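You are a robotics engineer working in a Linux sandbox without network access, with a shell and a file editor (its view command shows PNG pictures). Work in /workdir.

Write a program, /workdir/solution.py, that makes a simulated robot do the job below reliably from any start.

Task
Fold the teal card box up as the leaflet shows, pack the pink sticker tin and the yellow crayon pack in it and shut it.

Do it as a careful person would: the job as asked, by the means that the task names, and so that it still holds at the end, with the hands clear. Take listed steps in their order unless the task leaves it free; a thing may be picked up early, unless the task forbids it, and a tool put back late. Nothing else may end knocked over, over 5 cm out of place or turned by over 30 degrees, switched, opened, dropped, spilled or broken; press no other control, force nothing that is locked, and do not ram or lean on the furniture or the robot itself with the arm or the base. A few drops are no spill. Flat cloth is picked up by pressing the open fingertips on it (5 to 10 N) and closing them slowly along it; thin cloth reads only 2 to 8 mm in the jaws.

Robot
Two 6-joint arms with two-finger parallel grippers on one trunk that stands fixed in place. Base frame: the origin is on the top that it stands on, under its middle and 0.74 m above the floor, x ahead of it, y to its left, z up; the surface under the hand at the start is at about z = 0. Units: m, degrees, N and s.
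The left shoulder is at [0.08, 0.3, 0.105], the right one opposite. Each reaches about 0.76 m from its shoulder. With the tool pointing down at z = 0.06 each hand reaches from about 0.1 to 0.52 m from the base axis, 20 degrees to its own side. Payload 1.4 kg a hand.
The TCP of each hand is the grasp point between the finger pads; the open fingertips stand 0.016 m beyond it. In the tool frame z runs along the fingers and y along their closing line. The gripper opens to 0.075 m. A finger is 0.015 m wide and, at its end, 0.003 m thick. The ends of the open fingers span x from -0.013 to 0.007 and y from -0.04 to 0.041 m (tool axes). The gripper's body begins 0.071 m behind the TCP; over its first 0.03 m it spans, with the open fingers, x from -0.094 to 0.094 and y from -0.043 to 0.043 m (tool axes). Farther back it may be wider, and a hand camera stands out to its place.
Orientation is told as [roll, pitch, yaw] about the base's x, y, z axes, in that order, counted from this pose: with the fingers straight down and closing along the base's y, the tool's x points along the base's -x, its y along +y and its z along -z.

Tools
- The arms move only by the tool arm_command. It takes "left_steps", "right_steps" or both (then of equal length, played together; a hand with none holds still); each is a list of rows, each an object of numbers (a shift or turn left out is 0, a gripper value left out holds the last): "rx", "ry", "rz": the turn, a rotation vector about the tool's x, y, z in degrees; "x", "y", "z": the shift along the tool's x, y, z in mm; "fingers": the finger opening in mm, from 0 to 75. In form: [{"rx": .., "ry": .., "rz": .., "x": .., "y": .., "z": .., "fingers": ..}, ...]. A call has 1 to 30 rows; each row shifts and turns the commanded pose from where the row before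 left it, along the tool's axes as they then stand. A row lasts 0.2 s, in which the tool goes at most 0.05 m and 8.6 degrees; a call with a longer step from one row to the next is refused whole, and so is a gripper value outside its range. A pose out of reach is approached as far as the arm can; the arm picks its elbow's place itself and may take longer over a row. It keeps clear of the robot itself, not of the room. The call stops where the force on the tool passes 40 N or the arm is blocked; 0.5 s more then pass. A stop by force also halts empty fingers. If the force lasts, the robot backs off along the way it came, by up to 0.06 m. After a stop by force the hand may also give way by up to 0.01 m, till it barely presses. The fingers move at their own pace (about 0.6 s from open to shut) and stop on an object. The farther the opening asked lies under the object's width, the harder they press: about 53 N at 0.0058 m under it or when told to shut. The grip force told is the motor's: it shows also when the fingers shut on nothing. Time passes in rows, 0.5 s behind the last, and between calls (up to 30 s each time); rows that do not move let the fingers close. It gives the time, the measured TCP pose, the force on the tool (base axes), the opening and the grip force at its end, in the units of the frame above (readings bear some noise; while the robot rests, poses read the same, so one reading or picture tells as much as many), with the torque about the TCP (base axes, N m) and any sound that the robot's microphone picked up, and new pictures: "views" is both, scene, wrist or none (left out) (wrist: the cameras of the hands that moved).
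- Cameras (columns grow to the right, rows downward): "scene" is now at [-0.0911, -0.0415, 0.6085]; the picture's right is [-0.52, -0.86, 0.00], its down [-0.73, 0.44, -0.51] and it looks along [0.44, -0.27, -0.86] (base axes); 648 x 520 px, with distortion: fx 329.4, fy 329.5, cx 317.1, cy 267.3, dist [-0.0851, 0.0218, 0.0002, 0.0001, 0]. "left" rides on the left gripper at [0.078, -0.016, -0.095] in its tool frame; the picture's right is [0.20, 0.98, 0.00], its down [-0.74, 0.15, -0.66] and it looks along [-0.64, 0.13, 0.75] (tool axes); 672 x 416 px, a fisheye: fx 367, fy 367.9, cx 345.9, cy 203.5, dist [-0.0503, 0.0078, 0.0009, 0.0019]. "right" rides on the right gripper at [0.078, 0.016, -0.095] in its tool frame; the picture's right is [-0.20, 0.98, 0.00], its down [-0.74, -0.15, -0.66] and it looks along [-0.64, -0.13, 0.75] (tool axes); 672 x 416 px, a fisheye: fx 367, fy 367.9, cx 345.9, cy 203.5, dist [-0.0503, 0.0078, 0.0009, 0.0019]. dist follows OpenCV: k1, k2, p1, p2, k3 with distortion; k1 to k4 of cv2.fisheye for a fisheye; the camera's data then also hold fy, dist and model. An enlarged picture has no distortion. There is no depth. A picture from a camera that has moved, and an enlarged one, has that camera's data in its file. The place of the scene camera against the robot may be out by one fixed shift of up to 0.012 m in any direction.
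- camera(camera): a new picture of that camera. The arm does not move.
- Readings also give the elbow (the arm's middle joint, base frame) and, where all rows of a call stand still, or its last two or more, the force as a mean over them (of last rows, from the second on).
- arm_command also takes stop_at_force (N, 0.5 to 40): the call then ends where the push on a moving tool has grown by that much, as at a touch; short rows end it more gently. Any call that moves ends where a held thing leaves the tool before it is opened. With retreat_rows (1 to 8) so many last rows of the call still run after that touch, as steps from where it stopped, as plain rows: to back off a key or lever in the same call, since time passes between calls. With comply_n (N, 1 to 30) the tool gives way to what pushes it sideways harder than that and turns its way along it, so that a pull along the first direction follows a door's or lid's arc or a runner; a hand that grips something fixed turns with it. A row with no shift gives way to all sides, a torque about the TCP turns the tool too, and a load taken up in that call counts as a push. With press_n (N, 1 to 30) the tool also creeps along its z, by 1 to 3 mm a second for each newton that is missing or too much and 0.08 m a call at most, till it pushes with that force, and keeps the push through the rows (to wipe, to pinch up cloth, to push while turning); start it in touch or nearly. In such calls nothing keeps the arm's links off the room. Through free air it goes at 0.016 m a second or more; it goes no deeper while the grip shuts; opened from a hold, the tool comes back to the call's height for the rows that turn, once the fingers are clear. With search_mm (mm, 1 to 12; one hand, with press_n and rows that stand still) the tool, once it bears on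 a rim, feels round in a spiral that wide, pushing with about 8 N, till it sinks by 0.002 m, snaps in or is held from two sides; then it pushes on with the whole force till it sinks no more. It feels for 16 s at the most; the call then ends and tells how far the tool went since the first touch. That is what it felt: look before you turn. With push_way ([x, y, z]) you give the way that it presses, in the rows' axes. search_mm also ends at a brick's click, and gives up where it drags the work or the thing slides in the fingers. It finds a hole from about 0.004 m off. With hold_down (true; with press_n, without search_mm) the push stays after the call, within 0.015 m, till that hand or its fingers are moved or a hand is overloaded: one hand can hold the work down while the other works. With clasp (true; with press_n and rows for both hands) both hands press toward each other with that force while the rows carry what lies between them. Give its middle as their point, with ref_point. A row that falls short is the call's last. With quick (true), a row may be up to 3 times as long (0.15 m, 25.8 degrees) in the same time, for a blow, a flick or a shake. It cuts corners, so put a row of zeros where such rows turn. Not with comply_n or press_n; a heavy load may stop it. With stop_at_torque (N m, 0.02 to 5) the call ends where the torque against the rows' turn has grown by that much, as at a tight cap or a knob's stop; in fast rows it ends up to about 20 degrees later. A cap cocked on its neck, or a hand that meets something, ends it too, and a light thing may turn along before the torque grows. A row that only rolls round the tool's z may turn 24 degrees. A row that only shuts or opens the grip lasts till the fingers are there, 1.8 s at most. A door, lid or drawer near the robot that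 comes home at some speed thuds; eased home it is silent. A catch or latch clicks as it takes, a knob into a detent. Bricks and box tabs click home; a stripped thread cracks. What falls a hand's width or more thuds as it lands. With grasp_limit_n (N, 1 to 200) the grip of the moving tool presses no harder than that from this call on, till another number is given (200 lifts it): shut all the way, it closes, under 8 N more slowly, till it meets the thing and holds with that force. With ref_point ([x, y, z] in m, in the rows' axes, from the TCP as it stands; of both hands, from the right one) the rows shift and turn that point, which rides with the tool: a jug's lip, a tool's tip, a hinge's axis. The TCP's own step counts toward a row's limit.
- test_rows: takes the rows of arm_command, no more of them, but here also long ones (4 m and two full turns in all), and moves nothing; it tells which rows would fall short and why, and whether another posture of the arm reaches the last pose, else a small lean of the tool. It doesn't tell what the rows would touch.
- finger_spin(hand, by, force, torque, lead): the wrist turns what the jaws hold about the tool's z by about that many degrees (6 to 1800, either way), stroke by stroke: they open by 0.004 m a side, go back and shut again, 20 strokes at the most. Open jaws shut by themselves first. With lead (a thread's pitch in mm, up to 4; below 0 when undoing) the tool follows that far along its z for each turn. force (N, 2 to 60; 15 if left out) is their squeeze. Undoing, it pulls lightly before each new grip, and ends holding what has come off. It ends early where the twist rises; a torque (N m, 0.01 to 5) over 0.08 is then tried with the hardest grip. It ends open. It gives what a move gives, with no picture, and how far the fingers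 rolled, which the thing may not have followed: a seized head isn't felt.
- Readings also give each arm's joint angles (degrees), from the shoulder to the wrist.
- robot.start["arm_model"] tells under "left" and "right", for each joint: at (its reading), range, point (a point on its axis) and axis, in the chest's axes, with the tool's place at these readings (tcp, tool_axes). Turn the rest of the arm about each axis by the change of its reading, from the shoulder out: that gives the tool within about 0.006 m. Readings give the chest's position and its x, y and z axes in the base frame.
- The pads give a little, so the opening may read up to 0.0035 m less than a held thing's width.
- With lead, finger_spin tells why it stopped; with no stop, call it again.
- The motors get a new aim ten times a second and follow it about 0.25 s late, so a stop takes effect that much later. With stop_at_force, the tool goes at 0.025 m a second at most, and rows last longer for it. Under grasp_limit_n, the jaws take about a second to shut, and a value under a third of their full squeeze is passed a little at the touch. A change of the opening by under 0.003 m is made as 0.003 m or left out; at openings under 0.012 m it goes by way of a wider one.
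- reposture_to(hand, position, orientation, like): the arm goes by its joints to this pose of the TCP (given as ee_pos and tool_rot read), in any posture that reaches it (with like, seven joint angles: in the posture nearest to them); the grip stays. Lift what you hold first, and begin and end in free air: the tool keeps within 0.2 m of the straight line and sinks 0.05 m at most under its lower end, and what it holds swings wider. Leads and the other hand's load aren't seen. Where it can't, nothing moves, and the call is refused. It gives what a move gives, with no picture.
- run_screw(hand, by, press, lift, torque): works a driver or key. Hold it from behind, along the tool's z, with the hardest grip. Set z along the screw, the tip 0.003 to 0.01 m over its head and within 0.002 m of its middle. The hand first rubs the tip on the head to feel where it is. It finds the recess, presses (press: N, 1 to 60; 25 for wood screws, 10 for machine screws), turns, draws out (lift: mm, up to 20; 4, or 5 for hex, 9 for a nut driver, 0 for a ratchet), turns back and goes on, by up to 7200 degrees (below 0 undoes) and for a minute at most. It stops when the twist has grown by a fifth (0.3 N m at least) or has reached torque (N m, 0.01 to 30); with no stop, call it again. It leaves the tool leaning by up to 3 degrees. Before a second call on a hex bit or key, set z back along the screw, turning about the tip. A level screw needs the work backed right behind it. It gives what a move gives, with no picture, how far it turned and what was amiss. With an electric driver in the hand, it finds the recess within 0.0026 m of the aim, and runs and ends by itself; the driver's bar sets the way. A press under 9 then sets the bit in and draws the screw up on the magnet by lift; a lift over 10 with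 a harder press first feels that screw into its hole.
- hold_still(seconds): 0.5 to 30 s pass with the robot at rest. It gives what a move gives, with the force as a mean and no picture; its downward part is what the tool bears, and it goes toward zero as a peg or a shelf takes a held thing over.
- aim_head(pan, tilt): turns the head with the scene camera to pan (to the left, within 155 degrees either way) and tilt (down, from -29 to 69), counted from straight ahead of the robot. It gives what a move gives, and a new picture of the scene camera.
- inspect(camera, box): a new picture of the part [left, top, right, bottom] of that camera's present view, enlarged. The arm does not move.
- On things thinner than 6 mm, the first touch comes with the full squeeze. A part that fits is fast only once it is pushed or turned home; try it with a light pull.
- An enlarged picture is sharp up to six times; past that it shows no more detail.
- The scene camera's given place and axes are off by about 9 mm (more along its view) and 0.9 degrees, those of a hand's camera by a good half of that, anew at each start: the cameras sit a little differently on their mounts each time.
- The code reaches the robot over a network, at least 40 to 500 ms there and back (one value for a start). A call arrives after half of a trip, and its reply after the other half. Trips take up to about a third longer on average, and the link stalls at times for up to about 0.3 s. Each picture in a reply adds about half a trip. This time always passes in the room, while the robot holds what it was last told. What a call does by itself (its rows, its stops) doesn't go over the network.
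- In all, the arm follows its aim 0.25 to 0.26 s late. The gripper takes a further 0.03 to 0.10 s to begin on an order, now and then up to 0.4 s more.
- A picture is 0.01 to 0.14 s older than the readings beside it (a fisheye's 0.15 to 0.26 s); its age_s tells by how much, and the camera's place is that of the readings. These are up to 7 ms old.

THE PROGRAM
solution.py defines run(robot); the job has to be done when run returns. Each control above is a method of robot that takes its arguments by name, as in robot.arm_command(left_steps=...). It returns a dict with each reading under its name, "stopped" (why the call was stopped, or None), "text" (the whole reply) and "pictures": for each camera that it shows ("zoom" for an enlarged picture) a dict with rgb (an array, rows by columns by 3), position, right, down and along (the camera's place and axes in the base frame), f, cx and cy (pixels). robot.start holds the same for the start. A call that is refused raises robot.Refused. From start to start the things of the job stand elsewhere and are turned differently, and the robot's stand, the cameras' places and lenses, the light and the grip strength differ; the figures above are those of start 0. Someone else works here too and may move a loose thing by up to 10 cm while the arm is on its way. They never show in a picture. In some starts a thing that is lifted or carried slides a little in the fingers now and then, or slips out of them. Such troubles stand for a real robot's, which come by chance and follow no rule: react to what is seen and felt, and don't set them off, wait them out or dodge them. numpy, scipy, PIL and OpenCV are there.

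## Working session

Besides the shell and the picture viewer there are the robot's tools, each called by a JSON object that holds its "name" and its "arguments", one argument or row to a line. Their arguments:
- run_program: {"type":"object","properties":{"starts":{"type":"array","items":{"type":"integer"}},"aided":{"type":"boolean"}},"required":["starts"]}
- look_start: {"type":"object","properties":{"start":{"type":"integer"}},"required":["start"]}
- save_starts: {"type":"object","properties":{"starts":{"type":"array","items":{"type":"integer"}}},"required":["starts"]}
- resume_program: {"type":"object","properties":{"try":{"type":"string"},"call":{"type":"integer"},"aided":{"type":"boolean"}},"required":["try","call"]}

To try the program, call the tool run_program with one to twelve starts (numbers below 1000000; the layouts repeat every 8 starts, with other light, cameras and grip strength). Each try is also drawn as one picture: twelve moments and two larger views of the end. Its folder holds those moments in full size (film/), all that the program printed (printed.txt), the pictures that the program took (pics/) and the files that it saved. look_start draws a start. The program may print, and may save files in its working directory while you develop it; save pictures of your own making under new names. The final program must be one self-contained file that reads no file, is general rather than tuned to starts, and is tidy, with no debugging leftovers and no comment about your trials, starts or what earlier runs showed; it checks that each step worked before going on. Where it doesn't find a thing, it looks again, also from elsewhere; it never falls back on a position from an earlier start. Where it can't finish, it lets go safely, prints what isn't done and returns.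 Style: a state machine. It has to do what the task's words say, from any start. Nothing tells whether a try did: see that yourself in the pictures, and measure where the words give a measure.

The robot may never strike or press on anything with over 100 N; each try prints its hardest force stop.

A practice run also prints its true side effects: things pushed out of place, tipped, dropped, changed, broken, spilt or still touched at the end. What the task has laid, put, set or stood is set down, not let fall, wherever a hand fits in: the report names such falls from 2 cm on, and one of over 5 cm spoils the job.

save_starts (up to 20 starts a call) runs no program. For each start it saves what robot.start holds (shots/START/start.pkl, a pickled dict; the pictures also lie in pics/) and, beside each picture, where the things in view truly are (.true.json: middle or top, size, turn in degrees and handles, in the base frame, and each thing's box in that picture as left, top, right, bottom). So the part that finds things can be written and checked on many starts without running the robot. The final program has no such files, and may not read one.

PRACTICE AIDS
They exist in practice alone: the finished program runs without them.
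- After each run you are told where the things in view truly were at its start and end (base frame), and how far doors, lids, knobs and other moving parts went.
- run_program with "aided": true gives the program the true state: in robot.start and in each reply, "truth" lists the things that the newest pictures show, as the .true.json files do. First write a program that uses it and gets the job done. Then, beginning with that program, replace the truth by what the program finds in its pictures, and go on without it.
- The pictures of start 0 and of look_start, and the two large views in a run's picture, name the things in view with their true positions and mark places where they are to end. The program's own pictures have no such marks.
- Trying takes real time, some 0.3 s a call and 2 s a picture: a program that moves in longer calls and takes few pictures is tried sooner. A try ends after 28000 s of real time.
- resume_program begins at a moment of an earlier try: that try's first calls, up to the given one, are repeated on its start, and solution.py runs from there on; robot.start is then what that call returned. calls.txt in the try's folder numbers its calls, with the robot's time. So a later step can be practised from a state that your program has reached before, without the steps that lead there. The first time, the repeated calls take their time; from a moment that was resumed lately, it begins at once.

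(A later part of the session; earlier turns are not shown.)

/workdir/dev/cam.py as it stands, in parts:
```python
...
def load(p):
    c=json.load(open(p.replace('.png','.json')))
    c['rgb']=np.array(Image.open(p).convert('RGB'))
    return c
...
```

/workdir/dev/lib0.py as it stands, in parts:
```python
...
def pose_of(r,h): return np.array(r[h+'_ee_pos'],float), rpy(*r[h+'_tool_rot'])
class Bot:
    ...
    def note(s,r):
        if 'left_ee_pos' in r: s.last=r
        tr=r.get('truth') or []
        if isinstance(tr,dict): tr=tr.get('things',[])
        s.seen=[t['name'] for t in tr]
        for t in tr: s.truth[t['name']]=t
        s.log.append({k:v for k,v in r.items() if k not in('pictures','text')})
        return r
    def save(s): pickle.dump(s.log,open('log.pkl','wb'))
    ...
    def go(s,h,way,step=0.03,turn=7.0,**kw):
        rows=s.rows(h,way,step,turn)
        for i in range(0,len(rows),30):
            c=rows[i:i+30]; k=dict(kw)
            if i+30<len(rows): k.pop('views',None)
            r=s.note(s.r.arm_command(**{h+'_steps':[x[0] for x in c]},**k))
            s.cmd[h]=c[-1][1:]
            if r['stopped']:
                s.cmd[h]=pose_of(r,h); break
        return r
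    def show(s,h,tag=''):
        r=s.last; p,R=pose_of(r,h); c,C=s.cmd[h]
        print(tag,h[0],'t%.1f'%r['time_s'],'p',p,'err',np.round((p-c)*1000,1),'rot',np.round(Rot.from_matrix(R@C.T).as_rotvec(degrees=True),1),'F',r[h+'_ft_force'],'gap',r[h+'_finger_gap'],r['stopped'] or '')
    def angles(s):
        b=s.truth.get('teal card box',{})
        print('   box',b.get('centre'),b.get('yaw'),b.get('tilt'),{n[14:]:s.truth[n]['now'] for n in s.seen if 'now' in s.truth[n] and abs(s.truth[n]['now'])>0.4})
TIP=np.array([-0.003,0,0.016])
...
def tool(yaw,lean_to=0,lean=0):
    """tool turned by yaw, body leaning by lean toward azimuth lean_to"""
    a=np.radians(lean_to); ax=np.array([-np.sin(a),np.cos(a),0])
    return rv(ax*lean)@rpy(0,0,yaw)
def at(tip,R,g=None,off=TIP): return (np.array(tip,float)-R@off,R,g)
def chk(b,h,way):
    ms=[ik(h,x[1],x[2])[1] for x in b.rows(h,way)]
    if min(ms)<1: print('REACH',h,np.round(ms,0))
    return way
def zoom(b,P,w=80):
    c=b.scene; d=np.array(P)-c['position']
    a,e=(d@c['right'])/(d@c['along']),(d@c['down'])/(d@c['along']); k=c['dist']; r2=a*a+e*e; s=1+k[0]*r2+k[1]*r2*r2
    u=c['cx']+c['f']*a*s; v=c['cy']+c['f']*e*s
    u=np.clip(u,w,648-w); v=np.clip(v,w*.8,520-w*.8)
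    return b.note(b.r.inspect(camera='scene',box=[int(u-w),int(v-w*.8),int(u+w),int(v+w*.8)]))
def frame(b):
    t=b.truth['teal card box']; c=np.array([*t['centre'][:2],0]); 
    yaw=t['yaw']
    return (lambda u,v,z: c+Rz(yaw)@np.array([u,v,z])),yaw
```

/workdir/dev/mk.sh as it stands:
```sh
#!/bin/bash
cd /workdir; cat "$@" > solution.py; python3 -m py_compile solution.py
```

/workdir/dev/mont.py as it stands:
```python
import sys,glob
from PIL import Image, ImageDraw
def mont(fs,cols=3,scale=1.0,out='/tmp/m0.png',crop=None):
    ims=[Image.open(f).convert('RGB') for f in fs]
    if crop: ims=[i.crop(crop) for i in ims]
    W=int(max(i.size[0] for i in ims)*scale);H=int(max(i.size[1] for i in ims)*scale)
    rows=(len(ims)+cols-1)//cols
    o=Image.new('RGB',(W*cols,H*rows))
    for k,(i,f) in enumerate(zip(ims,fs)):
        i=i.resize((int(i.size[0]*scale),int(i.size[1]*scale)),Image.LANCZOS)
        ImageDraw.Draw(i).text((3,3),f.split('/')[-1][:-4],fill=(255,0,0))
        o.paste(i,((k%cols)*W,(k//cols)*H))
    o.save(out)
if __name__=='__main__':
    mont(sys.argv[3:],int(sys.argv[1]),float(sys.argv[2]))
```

{"name": "run_program", "arguments": {
  "starts": [6],
  "aided": true
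}}

```text
start 6: the program ran to its end; ended at 32 s after 24 calls; force stops 0; side effects: mail box is still touched; picture: runs/004_start6/film.png
truly, at the start (base frame, m): teal card box middle [0.214, -0.122, 0.002], turned 1.0 degrees; pink sticker tin middle [0.169, -0.439, 0.009], turned 30.0 degrees; teal card box inside top [0.214, -0.12, 0.003], turned 1.0 degrees; yellow crayon pack middle [0.328, -0.404, 0.008], turned 32.0 degrees; teal card box right lid wing middle [0.321, 0.099, 0.002], turned to 0.0 degrees (shut 90.0, open 0.0); teal card box lid flap middle [0.211, 0.196, 0.002], turned to 0.0 degrees (shut 90.0, open 0.0); teal card box lid middle [0.212, 0.095, 0.002], turned to 0.0 degrees (shut 90.0, open 0.0); teal card box right back ear middle [0.334, -0.013, 0.002], turned to 0.0 degrees (shut 90.0, open 0.0); card box leaflet middle [0.515, -0.027, 0.133], turned -98.0 degrees; teal card box left lid wing middle [0.102, 0.097, 0.002], turned to 0.0 degrees (shut 90.0, open 0.0); teal card box back wall middle [0.213, -0.011, 0.002], turned to -0.0 degrees (shut 90.0, open 0.0); teal card box inner wall middle [0.216, -0.297, 0.002], turned to -0.0 degrees (shut 90.0, open 0.0); teal card box wall top middle [0.216, -0.265, 0.002], turned to -0.0 degrees (shut 90.0, open 0.0); teal card box left front ear middle [0.095, -0.231, 0.002], turned to -0.0 degrees (shut 90.0, open 0.0); teal card box right side middle [0.335, -0.12, 0.002], turned to -0.0 degrees (shut 90.0, open 0.0); teal card box front wall middle [0.215, -0.232, 0.002], turned to -0.0 degrees (shut 90.0, open 0.0)
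truly, at the end (base frame, m): teal card box middle [0.214, -0.122, 0.002], turned 1.0 degrees; pink sticker tin middle [0.169, -0.439, 0.009], turned 30.0 degrees; teal card box inside top [0.214, -0.12, 0.003], turned 1.0 degrees; yellow crayon pack middle [0.328, -0.404, 0.008], turned 32.0 degrees; teal card box back wall middle [0.213, -0.011, 0.002], turned to 0.0 degrees (shut 90.0, open 0.0); teal card box right back ear middle [0.333, -0.013, 0.002], turned to 0.0 degrees (shut 90.0, open 0.0); teal card box right side middle [0.335, -0.12, 0.002], turned to 0.0 degrees (shut 90.0, open 0.0); teal card box lid middle [0.212, 0.094, 0.002], turned to -0.0 degrees (shut 90.0, open 0.0); teal card box left back ear middle [0.092, -0.015, 0.002], turned to 0.0 degrees (shut 90.0, open 0.0); teal card box left side middle [0.093, -0.123, 0.002], turned to 0.0 degrees (shut 90.0, open 0.0); teal card box right lid wing middle [0.321, 0.099, 0.002], turned to 0.0 degrees (shut 90.0, open 0.0); teal card box front wall middle [0.215, -0.233, 0.002], turned to -0.0 degrees (shut 90.0, open 0.0); teal card box right front ear middle [0.336, -0.228, 0.002], turned to -0.0 degrees (shut 90.0, open 0.0); teal card box left front ear middle [0.095, -0.231, 0.002], turned to -0.0 degrees (shut 90.0, open 0.0); teal card box left lid wing middle [0.102, 0.097, 0.002], turned to -0.0 degrees (shut 90.0, open 0.0); teal card box wall top middle [0.215, -0.265, 0.002], turned to -0.0 degrees (shut 90.0, open 0.0)
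truly, parts that move: teal card box right lid wing turns from 90 (shut) to 0 (open) degrees: 0 at the start, 0 to 0 on the way, 0 at the end; teal card box lid flap turns from 90 (shut) to 0 (open) degrees: 0 at the start, 0 to 0 on the way, 0 at the end; teal card box lid turns from 90 (shut) to 0 (open) degrees: 0 at the start, 0 to 0 on the way, -0 at the end; teal card box right back ear turns from 90 (shut) to 0 (open) degrees: 0 at the start, 0 to 0 on the way, 0 at the end; teal card box left lid wing turns from 90 (shut) to 0 (open) degrees: 0 at the start, 0 to 0 on the way, -0 at the end; teal card box back wall turns from 90 (shut) to 0 (open) degrees: -0 at the start, -0 to -0 on the way, 0 at the end; teal card box inner wall turns from 90 (shut) to 0 (open) degrees: -0 at the start, -0 to -0 on the way, -0 at the end; teal card box wall top turns from 90 (shut) to 0 (open) degrees: -0 at the start, -0 to -0 on the way, -0 at the end
inger_gap: 0.0751
right_gripper_force: 0.0
right_joint angles: [-78.2, 15.8, 0.0, 85.2, 78.6, 90.2, -78.0]
right_elbow: [0.079, -0.3902, 0.3592]
left joints allow a turn about the tool's z of: [130.0, -110.0]
chest position: [0.0001, 0.0, 0.1048]
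chest axes: [[1.0, 0.0, 0.0001], [0.0, 1.0, 0.0], [-0.0001, 0.0, 1.0]]
head pan, tilt: [-35.0, 67.9]
 r t13.9 p [ 0.0733 -0.1397  0.0852] err [ 31.  -11.8  55.7] rot [ 1.4  3.7 -6.9] F [0.5, -1.5, -1.7] gap 0.0 
[101.3, -10.5, 0.0, 125.6, 70.6, 110.5, 19.5]
touch r t15.2 p [ 0.0732 -0.1395  0.0847] err [ 30.9 -11.6  82.2] rot [ 1.2  3.7 -6.9] F [-0.5, -0.2, 0.5] gap 0.0 
tip [ 0.0793 -0.137   0.0698]
zero r t16.1 p [ 0.0732 -0.1395  0.0847] err [ 30.9 -11.6  82.2] rot [ 1.2  3.7 -6.9] F [1.3, -1.2, -0.4] gap 0.0 
zero r t16.8 p [ 0.0732 -0.1395  0.0847] err [ 30.9 -11.6  82.2] rot [ 1.2  3.7 -6.9] F [0.3, -0.1, -0.1] gap 0.0 
-0.158 r t22.9 p [ 0.083  -0.1415  0.1629] err [ 33.7 -13.7  79.6] rot [ 1.4  3.9 -7. ] F [-0.5, -1.0, -0.6] gap 0.0 
   box [0.214, -0.122, 0.002] 1.0 0 {}
-0.152 r t23.9 p [ 0.0897 -0.1423  0.1645] err [ 34.4 -14.6  81.2] rot [ 1.3  3.8 -7. ] F [-1.1, 0.6, 0.5] gap 0.0 
   box [0.214, -0.122, 0.002] 1.0 0 {}
-0.146 r t24.8 p [ 0.0954 -0.1427  0.1632] err [ 34.1 -15.2  79.9] rot [ 1.2  3.7 -7. ] F [-0.7, 1.2, 0.5] gap 0.0 
   box [0.214, -0.122, 0.002] 1.0 0 {}
-0.141 r t25.8 p [ 0.1007 -0.1435  0.1629] err [ 34.4 -16.   79.6] rot [ 1.2  3.8 -7. ] F [-1.0, 1.0, 1.7] gap 0.0 
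   box [0.214, -0.122, 0.002] 1.0 0 {}
   box [0.214, -0.122, 0.002] 1.0 0 {}
10 r t27.0 p [ 0.1021 -0.1424  0.1702] err [ 35.1 -15.   77.2] rot [ 1.5  3.9 -7. ] F [-0.3, 0.3, -1.3] gap 0.0 
   box [0.214, -0.122, 0.002] 1.0 0 {}
   box [0.214, -0.122, 0.002] 1.0 0 {}
20 r t27.8 p [ 0.1021 -0.1424  0.1702] err [ 32.8 -15.   68.8] rot [ 1.5  3.9 -7. ] F [0.2, -0.8, -0.9] gap 0.0 
   box [0.214, -0.122, 0.002] 1.0 0 {}
   box [0.214, -0.122, 0.002] 1.0 0 {}
35 r t28.8 p [ 0.1043 -0.142   0.1721] err [ 29.  -14.7  59.1] rot [ 1.5  3.9 -7.1] F [-0.5, -1.4, -0.6] gap 0.0 
   box [0.214, -0.122, 0.002] 1.0 0 {}
   box [0.214, -0.122, 0.002] 1.0 0 {}
50 r t30.0 p [ 0.1088 -0.143   0.1744] err [ 24.7 -15.9  51.8] rot [ 1.9  4.  -6.6] F [-0.9, -0.4, -1.0] gap 0.0 
   box [0.214, -0.122, 0.002] 1.0 0 {}
   box [0.214, -0.122, 0.002] 1.0 0 {}
70 r t31.6 p [ 0.1251 -0.144   0.1815] err [ 25.9 -17.1  50.2] rot [ 2.   4.  -6.5] F [-0.6, -0.6, -1.8] gap 0.0 
   box [0.214, -0.122, 0.002] 1.0 0 {}
   box [0.214, -0.122, 0.002] 1.0 0 {}
```

```bash
cd /workdir; head -5 runs/004_start6/printed.txt | cut -c1-250; python3 dev/mont.py 2 0.8 runs/004_start6/film/0[3-6]*.png; python3 -c "
import pickle
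L=pickle.load(open('runs/004_start6/log.pkl','rb'))
print(set(k for r in L for k in r))
for r in L[2:11]: print({k:v for k,v in r.items() if k not in ('truth','arm_model') and not k.startswith(('left_','right_','chest','head'))}, r['right_joint angles'])
"
```

```text
 l t5.1 p [ 0.2345 -0.0655  0.0347] err [ 0.2 -1.8  0.5] rot [ 0.  -0.  -0.1] F [-0.2, -0.4, 1.3] gap 0.0 
touch l t6.6 p [ 0.2323 -0.0653  0.0247] err [0. 0. 0.] rot [0. 0. 0.] F [-0.8, 0.8, -0.4] gap 0.0 stopped in row 5 (left hand): the force on the tool changed by as much as was asked; the commanded pose now lies on the row's line, as far along as the
hold l t8.2 p [ 0.2322 -0.0648  0.0229] err [-0.1  0.5 -1.8] rot [-0.2  0.6  0.1] F [1.9, 1.6, 10.6] gap 0.0 
, 90.7, 47.0, 66.3, 11.5]
left_elbow: [0.1532, 0.1719, 0.33]
{'left_ft_torque', "left joints allow a turn about the tool's z of", 'right_gripper_force', 'stopped', 'left_elbow', 'left_ee_pos', 'left_mean force', 'right_finger_gap', 'right_ft_force', 'left_still pressing with', 'arm_model', 'right_tool_rot', 'left_tool_rot', '4.01 times; it has an f, cx and cy of its own', 'truth', "right joints allow a turn about the tool's z of", 'head pan, tilt', 'left_joint angles', 'chest position', 'left_finger_gap', 'left_ft_force', 'right_ft_torque', 'right_ee_pos', 'right_joint angles', 'right hand out of reach, approached as far as the arm can', 'right_elbow', 'chest axes', 'stopped in row 5 (left hand)', 'time_s', 'left_gripper_force', 'right_mean force'}
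{'stopped': None, 'time_s': 5.1, "left joints allow a turn about the tool's z of": [130.0, -110.0]} [-78.2, 15.8, 0.0, 85.2, 78.6, 90.2, -78.0]
{'stopped': "stopped in row 5 (left hand): the force on the tool changed by as much as was asked; the commanded pose now lies on the row's line, as far along as the tool got", 'time_s': 6.6, "left joints allow a turn about the tool's z of": [130.0, -110.0], 'stopped in row 5 (left hand)': "the force on the tool changed by as much as was asked; the commanded pose now lies on the row's line, as far along as the tool got"} [-78.2, 15.8, 0.0, 85.2, 78.6, 90.2, -78.0]
{'stopped': None, 'time_s': 8.2, "left joints allow a turn about the tool's z of": [130.0, -110.0]} [-78.2, 15.8, 0.0, 85.2, 78.6, 90.2, -78.0]
{'stopped': None, 'time_s': 13.9, 'right hand out of reach, approached as far as the arm can': "row 26 (row 26: the arm would meet the robot's body; short by 0.006 m and 1.0 degrees)", "right joints allow a turn about the tool's z of": [100.0, 0.0]} [101.3, -10.5, 0.0, 125.6, 70.6, 110.5, 19.5]
{'stopped': None, 'time_s': 15.2, 'right hand out of reach, approached as far as the arm can': "row 4 (row 4: the arm would meet the robot's body; short by 0.003 m and 0.0 degrees)", "right joints allow a turn about the tool's z of": [100.0, 0.0]} [101.3, -10.2, 0.0, 125.6, 70.6, 110.5, 19.5]Traceback (most recent call last):
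  File "<string>", line 5, in <module>
    for r in L[2:11]: print({k:v for k,v in r.items() if k not in ('truth','arm_model') and not k.startswith(('left_','right_','chest','head'))}, r['right_joint angles'])
                                                                                                                                                  ~^^^^^^^^^^^^^^^^^^^^^^
KeyError: 'right_joint angles'
```

View /tmp/m0.png

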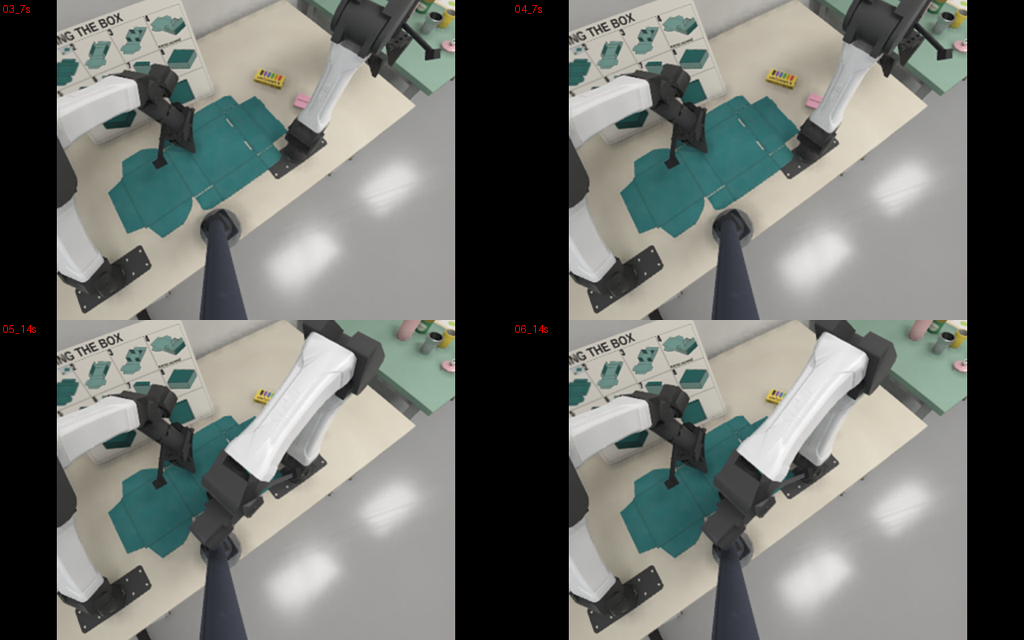

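```bash
cd /workdir; python3 - <<'E'
s=open('dev/lib0.py').read()
s=s.replace("""            if r['stopped']:
                s.cmd[h]=pose_of(r,h); break""","""            short=[v for k,v in r.items() if 'out of reach' in k]
            if short: print('SHORT',short)
            if r['stopped'] or short:
                s.cmd[h]=pose_of(r,h); break""")
s=s.replace("r['stopped'] or '')","(r['stopped'] or '')[:30])")
s=s.replace("'p',p,'err'","'tip',np.round((p+R@TIP)*1000,1),'err'")
open('dev/lib0.py','w').write(s)
E
cat > dev/e2.py <<'E'
def run(robot):
    b=Bot(robot); B,yaw=frame(b)
    b.scene=b.note(robot.aim_head(pan=-35,tilt=68))['pictures']['scene']
    RL=tool(-45,110,25)
    b.go('left',chk(b,'left',[at([0.28,0.1,0.12],RL,0),at(B(0.02,0.055,0.06),RL),at(B(0.02,0.055,0.02),RL)])); b.show('left')
    b.go('left',[at(B(0.02,0.055,-0.012),RL)],step=0.004,stop_at_force=6); b.show('left','touch')
    r=b.go('left',[(None,None)]*3+[(b.cmd['left'][0]+[-0.05,0,0],None)],step=0.01,press_n=10,hold_down=True,push_way=list(map(float,RL.T@[0,0,-1]))); b.show('left','hold'); b.angles()
    b.note(robot.camera(camera='scene')); b.angles(); B,yaw=frame(b)
    RR=tool(90,0,25)
    h='right'
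    b.go(h,chk(b,h,[at([0.3,-0.45,0.13],tool(0),0),at([0.3,-0.25,0.11],tool(45)),at(B(0.165,-0.02,0.06),RR),at(B(0.165,-0.02,0.015),RR)])); b.show(h)
    print(b.last['right_joint angles'])
    b.go(h,[at(B(0.165,-0.02,-0.012),RR)],step=0.003,stop_at_force=5); b.show(h,'touch')
    p,R=pose_of(b.last,h); z0=(p+R@TIP)[2]
    zoom(b,B(0.12,0,0.03),50)
    for i in range(2):
        b.go(h,[(None,None)]); b.show(h,'zero')
    for u in (0.158,0.152,0.146,0.141):
        b.go(h,[at(B(u,-0.02,z0-0.001),RR)],step=0.003); b.show(h,str(u)); b.angles()
    zoom(b,B(0.12,0,0.03),50); b.angles()
    for a in (10,20,35,50,70):
        t=np.radians(a)
        b.go(h,[at(B(0.091+0.050*np.cos(t),-0.02,z0+0.050*np.sin(t)),RR)],step=0.004); b.show(h,str(a)); b.angles()
        zoom(b,B(0.12,0,0.03),50); b.angles()
    b.save()
E
dev/mk.sh dev/lib0.py dev/kin.py dev/e2.py
```

```text
(no output)
```

{"name": "run_program", "arguments": {
  "starts": [6],
  "aided": true
}}

```text
start 6: the program ran to its end; ended at 32 s after 25 calls; force stops 0; side effects: mail box is still touched; picture: runs/005_start6/film.png
truly, at the start (base frame, m): teal card box middle [0.214, -0.122, 0.002], turned 1.0 degrees; pink sticker tin middle [0.169, -0.439, 0.009], turned 30.0 degrees; teal card box inside top [0.214, -0.12, 0.003], turned 1.0 degrees; yellow crayon pack middle [0.328, -0.404, 0.008], turned 32.0 degrees; teal card box right lid wing middle [0.321, 0.099, 0.002], turned to 0.0 degrees (shut 90.0, open 0.0); teal card box lid flap middle [0.211, 0.196, 0.002], turned to 0.0 degrees (shut 90.0, open 0.0); teal card box lid middle [0.212, 0.095, 0.002], turned to 0.0 degrees (shut 90.0, open 0.0); teal card box right back ear middle [0.334, -0.013, 0.002],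 turned to 0.0 degrees (shut 90.0, open 0.0); card box leaflet middle [0.515, -0.027, 0.133], turned -98.0 degrees; teal card box left lid wing middle [0.102, 0.097, 0.002], turned to 0.0 degrees (shut 90.0, open 0.0); teal card box back wall middle [0.213, -0.011, 0.002], turned to -0.0 degrees (shut 90.0, open 0.0); teal card box inner wall middle [0.216, -0.297, 0.002], turned to -0.0 degrees (shut 90.0, open 0.0); teal card box wall top middle [0.216, -0.265, 0.002], turned to -0.0 degrees (shut 90.0, open 0.0); teal card box left front ear middle [0.095, -0.231, 0.002], turned to -0.0 degrees (shut 90.0, open 0.0); teal card box right side middle [0.335, -0.12, 0.002], turned to -0.0 degrees (shut 90.0, open 0.0); teal card box front wall middle [0.215, -0.232, 0.002], turned to -0.0 degrees (shut 90.0, open 0.0)
truly, at the end (base frame, m): teal card box middle [0.192, -0.13, 0.002], turned 1.0 degrees; pink sticker tin middle [0.169, -0.439, 0.009], turned 30.0 degrees; teal card box inside top [0.192, -0.128, 0.003], turned 1.0 degrees; yellow crayon pack middle [0.328, -0.404, 0.008], turned 32.0 degrees; teal card box back wall middle [0.19, -0.019, 0.002], turned to 0.0 degrees (shut 90.0, open 0.0); teal card box right side middle [0.312, -0.128, 0.002], turned to 0.1 degrees (shut 90.0, open 0.0); teal card box right front ear middle [0.314, -0.236, 0.002], turned to -0.0 degrees (shut 90.0, open 0.0); teal card box right back ear middle [0.311, -0.02, 0.002], turned to 0.1 degrees (shut 90.0, open 0.0); teal card box lid middle [0.188, 0.086, 0.002], turned to -0.0 degrees (shut 90.0, open 0.0); teal card box left back ear middle [0.07, -0.024, 0.002], turned to 0.1 degrees (shut 90.0, open 0.0); teal card box front wall middle [0.194, -0.241, 0.002],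 turned to -0.0 degrees (shut 90.0, open 0.0); teal card box left side middle [0.071, -0.132, 0.002], turned to 0.0 degrees (shut 90.0, open 0.0); teal card box right lid wing middle [0.298, 0.091, 0.002], turned to 0.0 degrees (shut 90.0, open 0.0); teal card box wall top middle [0.194, -0.273, 0.002], turned to 0.0 degrees (shut 90.0, open 0.0); teal card box left lid wing middle [0.079, 0.088, 0.002], turned to -0.0 degrees (shut 90.0, open 0.0); teal card box inner wall middle [0.195, -0.305, 0.002], turned to -0.0 degrees (shut 90.0, open 0.0)
truly, parts that move: teal card box right lid wing turns from 90 (shut) to 0 (open) degrees: 0 at the start, 0 to 0 on the way, 0 at the end; teal card box lid flap turns from 90 (shut) to 0 (open) degrees: 0 at the start, 0 to 0 on the way, 0 at the end; teal card box lid turns from 90 (shut) to 0 (open) degrees: 0 at the start, 0 to 0 on the way, -0 at the end; teal card box right back ear turns from 90 (shut) to 0 (open) degrees: 0 at the start, 0 to 0.1 on the way, 0.1 at the end; teal card box left lid wing turns from 90 (shut) to 0 (open) degrees: 0 at the start, 0 to 0 on the way, -0 at the end; teal card box back wall turns from 90 (shut) to 0 (open) degrees: -0 at the start, -0 to -0 on the way, 0 at the end; teal card box inner wall turns from 90 (shut) to 0 (open) degrees: -0 at the start, -0 to -0 on the way, -0 at the end; teal card box wall top turns from 90 (shut) to 0 (open) degrees: -0 at the start, -0 to -0 on the way, 0 at the end
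.0 stopped in row 3 (left hand): 
hold l t8.3 tip [199.8 -78.4  18.6] err [16.6 -9.7  0.9] rot [-2.4 -4.3  0.8] F [3.7, 0.1, 8.5] gap 0.0 
   box [0.193, -0.129, 0.002] 1.0 0 {}
   box [0.193, -0.129, 0.002] 1.0 0 {}
REACH right [ 10.  10.  10.  10.   9.   9.   9.   8.   8.   7.   8.   9.  10.  10.  11.  12.  12.  11.  10.   8.   5.   3.  -1.  -5. -10.  -5.  -0.]
SHORT ['row 24 (row 24: joint 4 at its end (1 is at the shoulder); short by 0.017 m and 7.0 degrees)']
 r t13.7 tip [ 344.2 -172.5   69.4] err [0. 0. 0.] rot [0. 0. 0.] F [2.0, 0.3, -0.3] gap 0.0 
[24.8, 30.4, 0.0, 78.0, 87.5, 80.6, -54.8]
touch r t19.9 tip [ 355.7 -149.3    1.3] err [0. 0. 0.] rot [0. 0. 0.] F [-0.9, 0.6, 1.4] gap 0.0 stopped in row 28 (right hand)
zero r t20.7 tip [ 355.6 -149.6    1.5] err [ 0.  -0.3  0.2] rot [0.2 0.2 0.5] F [-1.8, -0.9, 0.8] gap 0.0 
zero r t21.5 tip [ 355.6 -149.6    1.5] err [ 0.  -0.3  0.2] rot [0.2 0.2 0.5] F [-1.9, -0.8, 0.3] gap 0.0 
0.158 r t22.4 tip [ 354.  -147.6    1. ] err [ 2.5 -1.3  0.8] rot [-0.3 -0.6  0.6] F [4.0, 2.1, 4.4] gap 0.0 
   box [0.192, -0.13, 0.002] 1.0 0 {}
0.152 r t23.4 tip [ 353.2 -147.4    0.8] err [ 7.4 -1.   0.7] rot [-0.1 -1.9  1. ] F [7.0, 0.9, 7.4] gap 0.0 
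   box [0.192, -0.13, 0.002] 1.0 0 {}
0.146 r t24.3 tip [ 352.8 -147.6    0.2] err [12.7 -1.   0.2] rot [ 0.  -3.1  1.5] F [8.2, 1.4, 10.2] gap 0.0 
   box [0.192, -0.13, 0.002] 1.0 0 {}
0.141 r t25.2 tip [ 352.4 -147.5   -0.3] err [17.  -0.8 -0.1] rot [ 0.1 -4.4  1.9] F [9.9, 1.1, 13.0] gap 0.0 
   box [0.192, -0.13, 0.002] 1.0 0 {}
   box [0.192, -0.13, 0.002] 1.0 0 {}
10 r t26.4 tip [ 334.9 -147.2    8.9] err [ 1.3 -0.6 -1.1] rot [ 0.  -0.3  0.9] F [-2.3, -1.1, -0.2] gap 0.0 
   box [0.192, -0.13, 0.002] 1.0 0 {}
   box [0.192, -0.13, 0.002] 1.0 0 {}
20 r t27.7 tip [ 331.3 -147.1   16.3] err [ 0.  -0.4 -2.1] rot [ 0.  -0.   0.6] F [1.6, -0.1, -1.7] gap 0.0 
   box [0.192, -0.13, 0.002] 1.0 0 {}
   box [0.192, -0.13, 0.002] 1.0 0 {}
35 r t29.1 tip [ 326.1 -146.8   27.4] err [ 0.9 -0.1 -2.6] rot [0.1 0.1 0.6] F [0.6, 0.4, -1.0] gap 0.0 
   box [0.192, -0.13, 0.002] 1.0 0 {}
   box [0.192, -0.13, 0.002] 1.0 0 {}
50 r t30.5 tip [ 317.3 -147.3   37.8] err [ 0.9 -0.5 -1.8] rot [0.1 0.  0.6] F [1.9, 0.9, -0.1] gap 0.0 
   box [0.192, -0.13, 0.002] 1.0 0 {}
   box [0.192, -0.13, 0.002] 1.0 0 {}
70 r t32.1 tip [ 300.6 -148.5   47.2] err [-0.8 -1.3 -1.1] rot [-0.   0.2  0.6] F [2.6, 0.5, -0.6] gap 0.0 
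   box [0.192, -0.13, 0.002] 1.0 0 {}
   box [0.192, -0.13, 0.002] 1.0 0 {}
```

```bash
cd /workdir; head -3 runs/005_start6/printed.txt | cut -c1-250; python3 dev/mont.py 2 0.8 $(ls runs/005_start6/pics/*.png | tail -8 | head -4)
```

```text
 l t5.1 tip [232.9 -68.8  20.3] err [-0.2 -2.1  0.2] rot [-0.2 -0.   0. ] F [-1.5, 1.8, 0.9] gap 0.0 
touch l t6.2 tip [232.1 -68.2  17. ] err [0. 0. 0.] rot [0. 0. 0.] F [-1.2, 1.1, 0.5] gap 0.0 stopped in row 3 (left hand): 
hold l t8.3 tip [199.8 -78.4  18.6] err [16.6 -9.7  0.9] rot [-2.4 -4.3  0.8] F [3.7, 0.1, 8.5] gap 0.0 
```

View /tmp/m0.png

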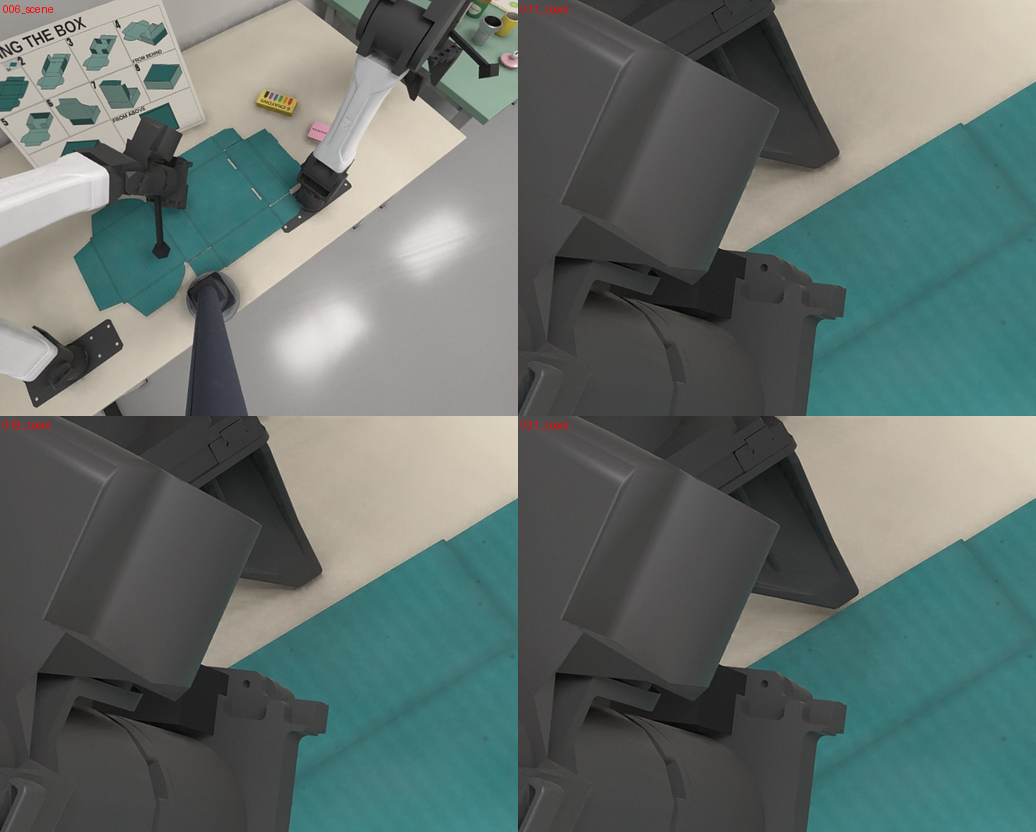

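```bash
cd /workdir; head -12 runs/005_start6/calls.txt; cat > dev/e3.py <<'E'
def run(robot):
    b=Bot(robot); 
    b.scene=b.note(robot.camera(camera='scene'))['pictures']['scene']; B,yaw=frame(b)
    h='right'; RR=b.cmd[h][1]; dn=list(map(float,RR.T@[0,0,-1]))
    b.show('left'); robot.camera(camera='left')
    tip=lambda: b.cmd[h][0]+RR@TIP
    b.go(h,[at(tip()+[-0.022,0,0],RR)],step=0.001,press_n=1,push_way=dn,views='wrist'); b.show(h,'slide'); b.angles()
    zoom(b,B(0.12,0,0.03),50)
    for k in range(6):
        b.go(h,[at(tip()+[-0.001*k,0,0.006],RR)],step=0.002); b.show(h,'up'); b.angles()
    zoom(b,B(0.12,0,0.03),50); b.angles()
    b.save()
E
dev/mk.sh dev/lib0.py dev/kin.py dev/e3.py
```

```text
1 1.1 s aim_head
2 5.1 s arm_command
3 6.2 s arm_command
4 8.3 s arm_command
5 8.4 s camera
6 13.7 s arm_command
7 19.9 s arm_command
8 19.9 s inspect
9 20.7 s arm_command
10 21.5 s arm_command
11 22.4 s arm_command
12 23.4 s arm_command
```

{"name": "resume_program", "arguments": {
  "try": "005_start6",
  "call": 7,
  "aided": true
}}

```text
start 6: the program ran to its end; ended at 33 s after 11 calls; force stops 0; side effects: mail box is still touched; picture: runs/006_start6/film.png
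truly, at the start (base frame, m): teal card box middle [0.214, -0.122, 0.002], turned 1.0 degrees; pink sticker tin middle [0.169, -0.439, 0.009], turned 30.0 degrees; teal card box inside top [0.214, -0.12, 0.003], turned 1.0 degrees; yellow crayon pack middle [0.328, -0.404, 0.008], turned 32.0 degrees; teal card box right lid wing middle [0.321, 0.099, 0.002], turned to 0.0 degrees (shut 90.0, open 0.0); teal card box lid flap middle [0.211, 0.196, 0.002], turned to 0.0 degrees (shut 90.0, open 0.0); teal card box lid middle [0.212, 0.095, 0.002], turned to 0.0 degrees (shut 90.0, open 0.0); teal card box right back ear middle [0.334, -0.013, 0.002], turned to 0.0 degrees (shut 90.0, open 0.0); card box leaflet middle [0.515, -0.027, 0.133], turned -98.0 degrees; teal card box left lid wing middle [0.102, 0.097, 0.002], turned to 0.0 degrees (shut 90.0, open 0.0); teal card box back wall middle [0.213, -0.011, 0.002], turned to -0.0 degrees (shut 90.0, open 0.0); teal card box inner wall middle [0.216, -0.297, 0.002], turned to -0.0 degrees (shut 90.0, open 0.0); teal card box wall top middle [0.216, -0.265, 0.002], turned to -0.0 degrees (shut 90.0, open 0.0); teal card box left front ear middle [0.095, -0.231, 0.002], turned to -0.0 degrees (shut 90.0, open 0.0); teal card box right side middle [0.335, -0.12, 0.002], turned to -0.0 degrees (shut 90.0, open 0.0); teal card box front wall middle [0.215, -0.232, 0.002], turned to -0.0 degrees (shut 90.0, open 0.0)
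truly, at the end (base frame, m): teal card box middle [0.192, -0.13, 0.002], turned 1.0 degrees; pink sticker tin middle [0.169, -0.439, 0.009], turned 30.0 degrees; teal card box inside top [0.192, -0.128, 0.003], turned 1.0 degrees; yellow crayon pack middle [0.328, -0.404, 0.008], turned 32.0 degrees; teal card box back wall middle [0.19, -0.019, 0.002], turned to 0.0 degrees (shut 90.0, open 0.0); teal card box right side middle [0.312, -0.128, 0.002], turned to 0.1 degrees (shut 90.0, open 0.0); teal card box right front ear middle [0.314, -0.236, 0.002], turned to -0.0 degrees (shut 90.0, open 0.0); teal card box right back ear middle [0.311, -0.021, 0.002], turned to 0.1 degrees (shut 90.0, open 0.0); teal card box lid middle [0.188, 0.086, 0.002], turned to -0.0 degrees (shut 90.0, open 0.0); teal card box left back ear middle [0.07, -0.024, 0.002], turned to 0.1 degrees (shut 90.0, open 0.0); teal card box left side middle [0.071, -0.132, 0.002], turned to 0.0 degrees (shut 90.0, open 0.0); teal card box right lid wing middle [0.298, 0.091, 0.002], turned to 0.0 degrees (shut 90.0, open 0.0); teal card box front wall middle [0.193, -0.241, 0.002], turned to -0.0 degrees (shut 90.0, open 0.0); teal card box wall top middle [0.194, -0.273, 0.002], turned to 0.0 degrees (shut 90.0, open 0.0); teal card box left lid wing middle [0.079, 0.088, 0.002], turned to -0.0 degrees (shut 90.0, open 0.0); teal card box inner wall middle [0.194, -0.305, 0.002], turned to -0.0 degrees (shut 90.0, open 0.0)
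truly, parts that move: teal card box right lid wing turns from 90 (shut) to 0 (open) degrees: 0 at the start, 0 to 0 on the way, 0 at the end; teal card box lid flap turns from 90 (shut) to 0 (open) degrees: 0 at the start, 0 to 0 on the way, 0 at the end; teal card box lid turns from 90 (shut) to 0 (open) degrees: 0 at the start, 0 to 0 on the way, -0 at the end; teal card box right back ear turns from 90 (shut) to 0 (open) degrees: 0 at the start, 0 to 0.1 on the way, 0.1 at the end; teal card box left lid wing turns from 90 (shut) to 0 (open) degrees: 0 at the start, 0 to 0 on the way, -0 at the end; teal card box back wall turns from 90 (shut) to 0 (open) degrees: -0 at the start, -0 to 0.1 on the way, 0 at the end; teal card box inner wall turns from 90 (shut) to 0 (open) degrees: -0 at the start, -0 to -0 on the way, -0 at the end; teal card box wall top turns from 90 (shut) to 0 (open) degrees: -0 at the start, -0 to -0 on the way, 0 at the end
 l t19.9 tip [199.  -78.5  18. ] err [0. 0. 0.] rot [0. 0. 0.] F [3.5, 1.7, 10.6] gap 0.0 stopped in row 28 (right hand)
slide r t25.0 tip [ 339.  -149.2    1.1] err [5. 0. 0.] rot [ 0.5 -0.7  1. ] F [4.0, 0.4, 2.2] gap 0.0 
   box [0.192, -0.13, 0.002] 1.0 0 {}
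up r t26.2 tip [ 335.  -149.3    7.5] err [ 1.2 -0.1  0.3] rot [0.2 0.2 0.8] F [-2.5, -1.8, -0.5] gap 0.0 
   box [0.192, -0.13, 0.002] 1.0 0 {}
up r t27.6 tip [ 333.7 -149.2   12.5] err [ 1.   0.  -0.7] rot [0.2 0.3 0.7] F [1.2, -0.8, -0.6] gap 0.0 
   box [0.192, -0.13, 0.002] 1.0 0 {}
up r t28.9 tip [ 332.  -148.8   19.4] err [1.3 0.4 0.2] rot [0.2 0.3 0.7] F [-2.4, -0.5, -1.1] gap 0.0 
   box [0.192, -0.13, 0.002] 1.0 0 {}
up r t30.3 tip [ 328.6 -149.7   26.5] err [ 0.9 -0.5  1.3] rot [0.2 0.3 0.7] F [3.6, 2.1, 1.0] gap 0.0 
   box [0.192, -0.13, 0.002] 1.0 0 {}
up r t31.6 tip [ 326.5 -149.4   31. ] err [ 2.7 -0.2 -0.2] rot [0.3 0.2 0.8] F [2.6, 0.8, 0.1] gap 0.0 
   box [0.192, -0.13, 0.002] 1.0 0 {}
up r t33.0 tip [ 320.9 -149.4   37.5] err [ 2.2 -0.2  0.3] rot [0.2 0.3 0.7] F [2.4, 0.9, 0.8] gap 0.0 
   box [0.192, -0.13, 0.002] 1.0 0 {}
   box [0.192, -0.13, 0.002] 1.0 0 {}
```

```bash
cd /workdir; ls runs/006_start6/pics; python3 dev/mont.py 2 0.9 $(ls runs/006_start6/pics/*.png | tail -4)
```

```text
012_scene.json
012_scene.png
013_left.json
013_left.png
014_right.json
014_right.png
016_zoom.json
016_zoom.png
024_zoom.json
024_zoom.png
```

View /tmp/m0.png

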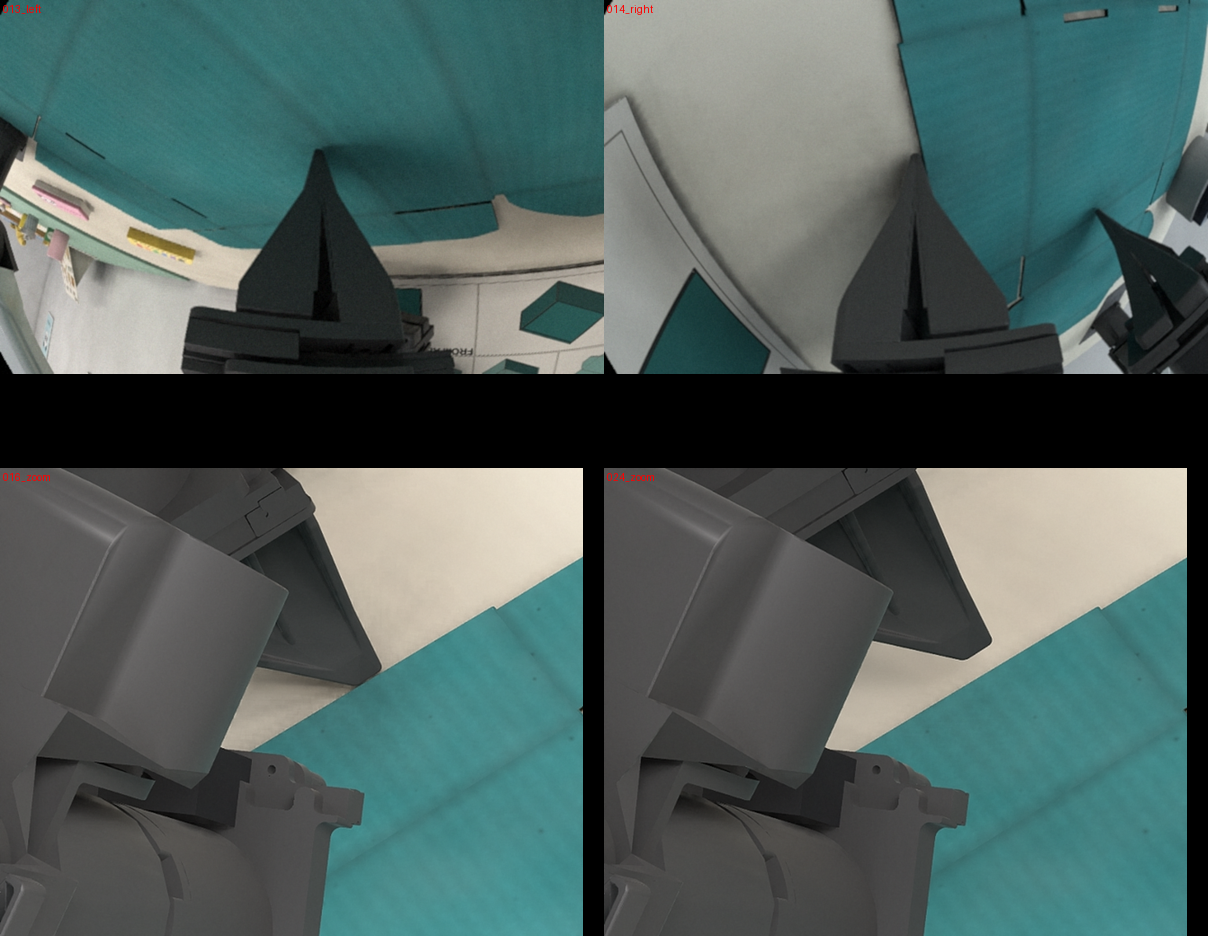

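```bash
cd /workdir; cat > dev/e3.py <<'E'
def run(robot):
    b=Bot(robot); 
    b.scene=b.note(robot.camera(camera='scene'))['pictures']['scene']; B,yaw=frame(b)
    h='right'; RR=b.cmd[h][1]; dn=list(map(float,RR.T@[0,0,-1]))
    tip=lambda: b.cmd[h][0]+RR@TIP
    t0=tip()
    ang=lambda: b.truth['teal card box right side']['now']
    b.go(h,[at(tip()+[-0.022,0,0],RR)],step=0.001,press_n=1,push_way=dn); b.show(h,'slide')
    b.go(h,[at(tip()+[-0.010,0,0],RR)],step=0.001,press_n=1,push_way=dn,views='wrist'); b.show(h,'slide'); b.angles()
    for k in range(8):
        b.go(h,[at(tip()+[-0.0003*k,0,0.003],RR)],step=0.001); b.show(h,'up %.1f'%ang())
    b.angles(); robot.camera(camera='right')
    b.save()
E
dev/mk.sh dev/lib0.py dev/kin.py dev/e3.py
```

```text
(no output)
```

{"name": "resume_program", "arguments": {
  "try": "005_start6",
  "call": 7,
  "aided": true
}}

```text
start 6: the program ran to its end; ended at 38 s after 12 calls; force stops 0; side effects: mail box is still touched; picture: runs/007_start6/film.png
truly, at the start (base frame, m): teal card box middle [0.214, -0.122, 0.002], turned 1.0 degrees; pink sticker tin middle [0.169, -0.439, 0.009], turned 30.0 degrees; teal card box inside top [0.214, -0.12, 0.003], turned 1.0 degrees; yellow crayon pack middle [0.328, -0.404, 0.008], turned 32.0 degrees; teal card box right lid wing middle [0.321, 0.099, 0.002], turned to 0.0 degrees (shut 90.0, open 0.0); teal card box lid flap middle [0.211, 0.196, 0.002], turned to 0.0 degrees (shut 90.0, open 0.0); teal card box lid middle [0.212, 0.095, 0.002], turned to 0.0 degrees (shut 90.0, open 0.0); teal card box right back ear middle [0.334, -0.013, 0.002], turned to 0.0 degrees (shut 90.0, open 0.0); card box leaflet middle [0.515, -0.027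, 0.133], turned -98.0 degrees; teal card box left lid wing middle [0.102, 0.097, 0.002], turned to 0.0 degrees (shut 90.0, open 0.0); teal card box back wall middle [0.213, -0.011, 0.002], turned to -0.0 degrees (shut 90.0, open 0.0); teal card box inner wall middle [0.216, -0.297, 0.002], turned to -0.0 degrees (shut 90.0, open 0.0); teal card box wall top middle [0.216, -0.265, 0.002], turned to -0.0 degrees (shut 90.0, open 0.0); teal card box left front ear middle [0.095, -0.231, 0.002], turned to -0.0 degrees (shut 90.0, open 0.0); teal card box right side middle [0.335, -0.12, 0.002], turned to -0.0 degrees (shut 90.0, open 0.0); teal card box front wall middle [0.215, -0.232, 0.002], turned to -0.0 degrees (shut 90.0, open 0.0)
truly, at the end (base frame, m): teal card box middle [0.188, -0.131, 0.002], turned 0.0 degrees; pink sticker tin middle [0.169, -0.439, 0.009], turned 30.0 degrees; teal card box inside top [0.188, -0.129, 0.003], turned 0.0 degrees; yellow crayon pack middle [0.328, -0.404, 0.008], turned 32.0 degrees; teal card box back wall middle [0.188, -0.02, 0.002], turned to 0.0 degrees (shut 90.0, open 0.0); teal card box right side middle [0.309, -0.13, 0.002], turned to 0.0 degrees (shut 90.0, open 0.0); teal card box right front ear middle [0.309, -0.238, 0.002], turned to -0.0 degrees (shut 90.0, open 0.0); teal card box right back ear middle [0.308, -0.023, 0.002], turned to 0.1 degrees (shut 90.0, open 0.0); teal card box lid middle [0.187, 0.086, 0.002], turned to -0.0 degrees (shut 90.0, open 0.0); teal card box left back ear middle [0.067, -0.024, 0.002], turned to 0.1 degrees (shut 90.0, open 0.0); teal card box left side middle [0.068, -0.131, 0.002], turned to 0.0 degrees (shut 90.0, open 0.0); teal card box right lid wing middle [0.297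, 0.089, 0.002], turned to 0.0 degrees (shut 90.0, open 0.0); teal card box front wall middle [0.189, -0.241, 0.002], turned to -0.0 degrees (shut 90.0, open 0.0); teal card box wall top middle [0.189, -0.274, 0.002], turned to -0.0 degrees (shut 90.0, open 0.0); teal card box left lid wing middle [0.078, 0.089, 0.002], turned to -0.0 degrees (shut 90.0, open 0.0); teal card box inner wall middle [0.189, -0.306, 0.002], turned to -0.0 degrees (shut 90.0, open 0.0)
truly, parts that move: teal card box right lid wing turns from 90 (shut) to 0 (open) degrees: 0 at the start, 0 to 0 on the way, 0 at the end; teal card box lid flap turns from 90 (shut) to 0 (open) degrees: 0 at the start, 0 to 0 on the way, 0 at the end; teal card box lid turns from 90 (shut) to 0 (open) degrees: 0 at the start, 0 to 0 on the way, -0 at the end; teal card box right back ear turns from 90 (shut) to 0 (open) degrees: 0 at the start, 0 to 0.1 on the way, 0.1 at the end; teal card box left lid wing turns from 90 (shut) to 0 (open) degrees: 0 at the start, 0 to 0 on the way, -0 at the end; teal card box back wall turns from 90 (shut) to 0 (open) degrees: -0 at the start, -0 to -0 on the way, 0 at the end; teal card box inner wall turns from 90 (shut) to 0 (open) degrees: -0 at the start, -0 to -0 on the way, -0 at the end; teal card box wall top turns from 90 (shut) to 0 (open) degrees: -0 at the start, -0 to -0 on the way, -0 at the end
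slide r t24.9 tip [ 338.2 -148.8    1.6] err [4.3 0.4 0.4] rot [ 0.4 -0.4  0.9] F [2.5, 0.6, 1.1] gap 0.0 
slide r t27.5 tip [ 336.9 -148.7    1.4] err [12.5  0.5  0.4] rot [ 0.7 -2.6  1.5] F [6.3, 2.6, 4.4] gap 0.0 
   box [0.191, -0.13, 0.002] 1.0 0 {}
up 0.0 r t28.6 tip [ 327.7 -149.3    5.8] err [ 3.8 -0.1  1.6] rot [ 0.4 -0.3  1. ] F [1.5, -0.7, -0.3] gap 0.0 
up 0.0 r t30.0 tip [ 324.  -149.1    9. ] err [0.6 0.1 1.8] rot [0.2 0.3 0.7] F [1.0, 0.8, -0.3] gap 0.0 
up 0.0 r t31.3 tip [ 324.1 -148.8   12.8] err [1.3 0.4 2.6] rot [0.2 0.3 0.7] F [-0.4, -0.4, -0.3] gap 0.0 
up 0.0 r t32.7 tip [ 323.9 -149.6   15.7] err [ 1.9 -0.4  2.5] rot [0.3 0.2 0.7] F [2.3, 0.9, -0.1] gap 0.0 
up 0.0 r t34.0 tip [ 322.2 -149.4   18.4] err [ 1.5 -0.2  2.2] rot [0.2 0.3 0.7] F [-0.9, 0.0, -1.2] gap 0.0 
up 0.0 r t35.4 tip [ 321.1 -148.7   21.6] err [1.9 0.5 2.3] rot [0.3 0.3 0.7] F [3.1, 1.7, -0.6] gap 0.0 
up 0.0 r t36.7 tip [ 319.2 -149.5   24.8] err [ 1.8 -0.3  2.6] rot [0.2 0.3 0.7] F [1.8, 0.9, -0.2] gap 0.0 
up 0.0 r t38.0 tip [ 317.2 -148.3   27.5] err [1.9 0.9 2.3] rot [0.2 0.3 0.7] F [2.5, 0.6, -0.6] gap 0.0 
   box [0.188, -0.131, 0.002] 0.0 0 {}
```

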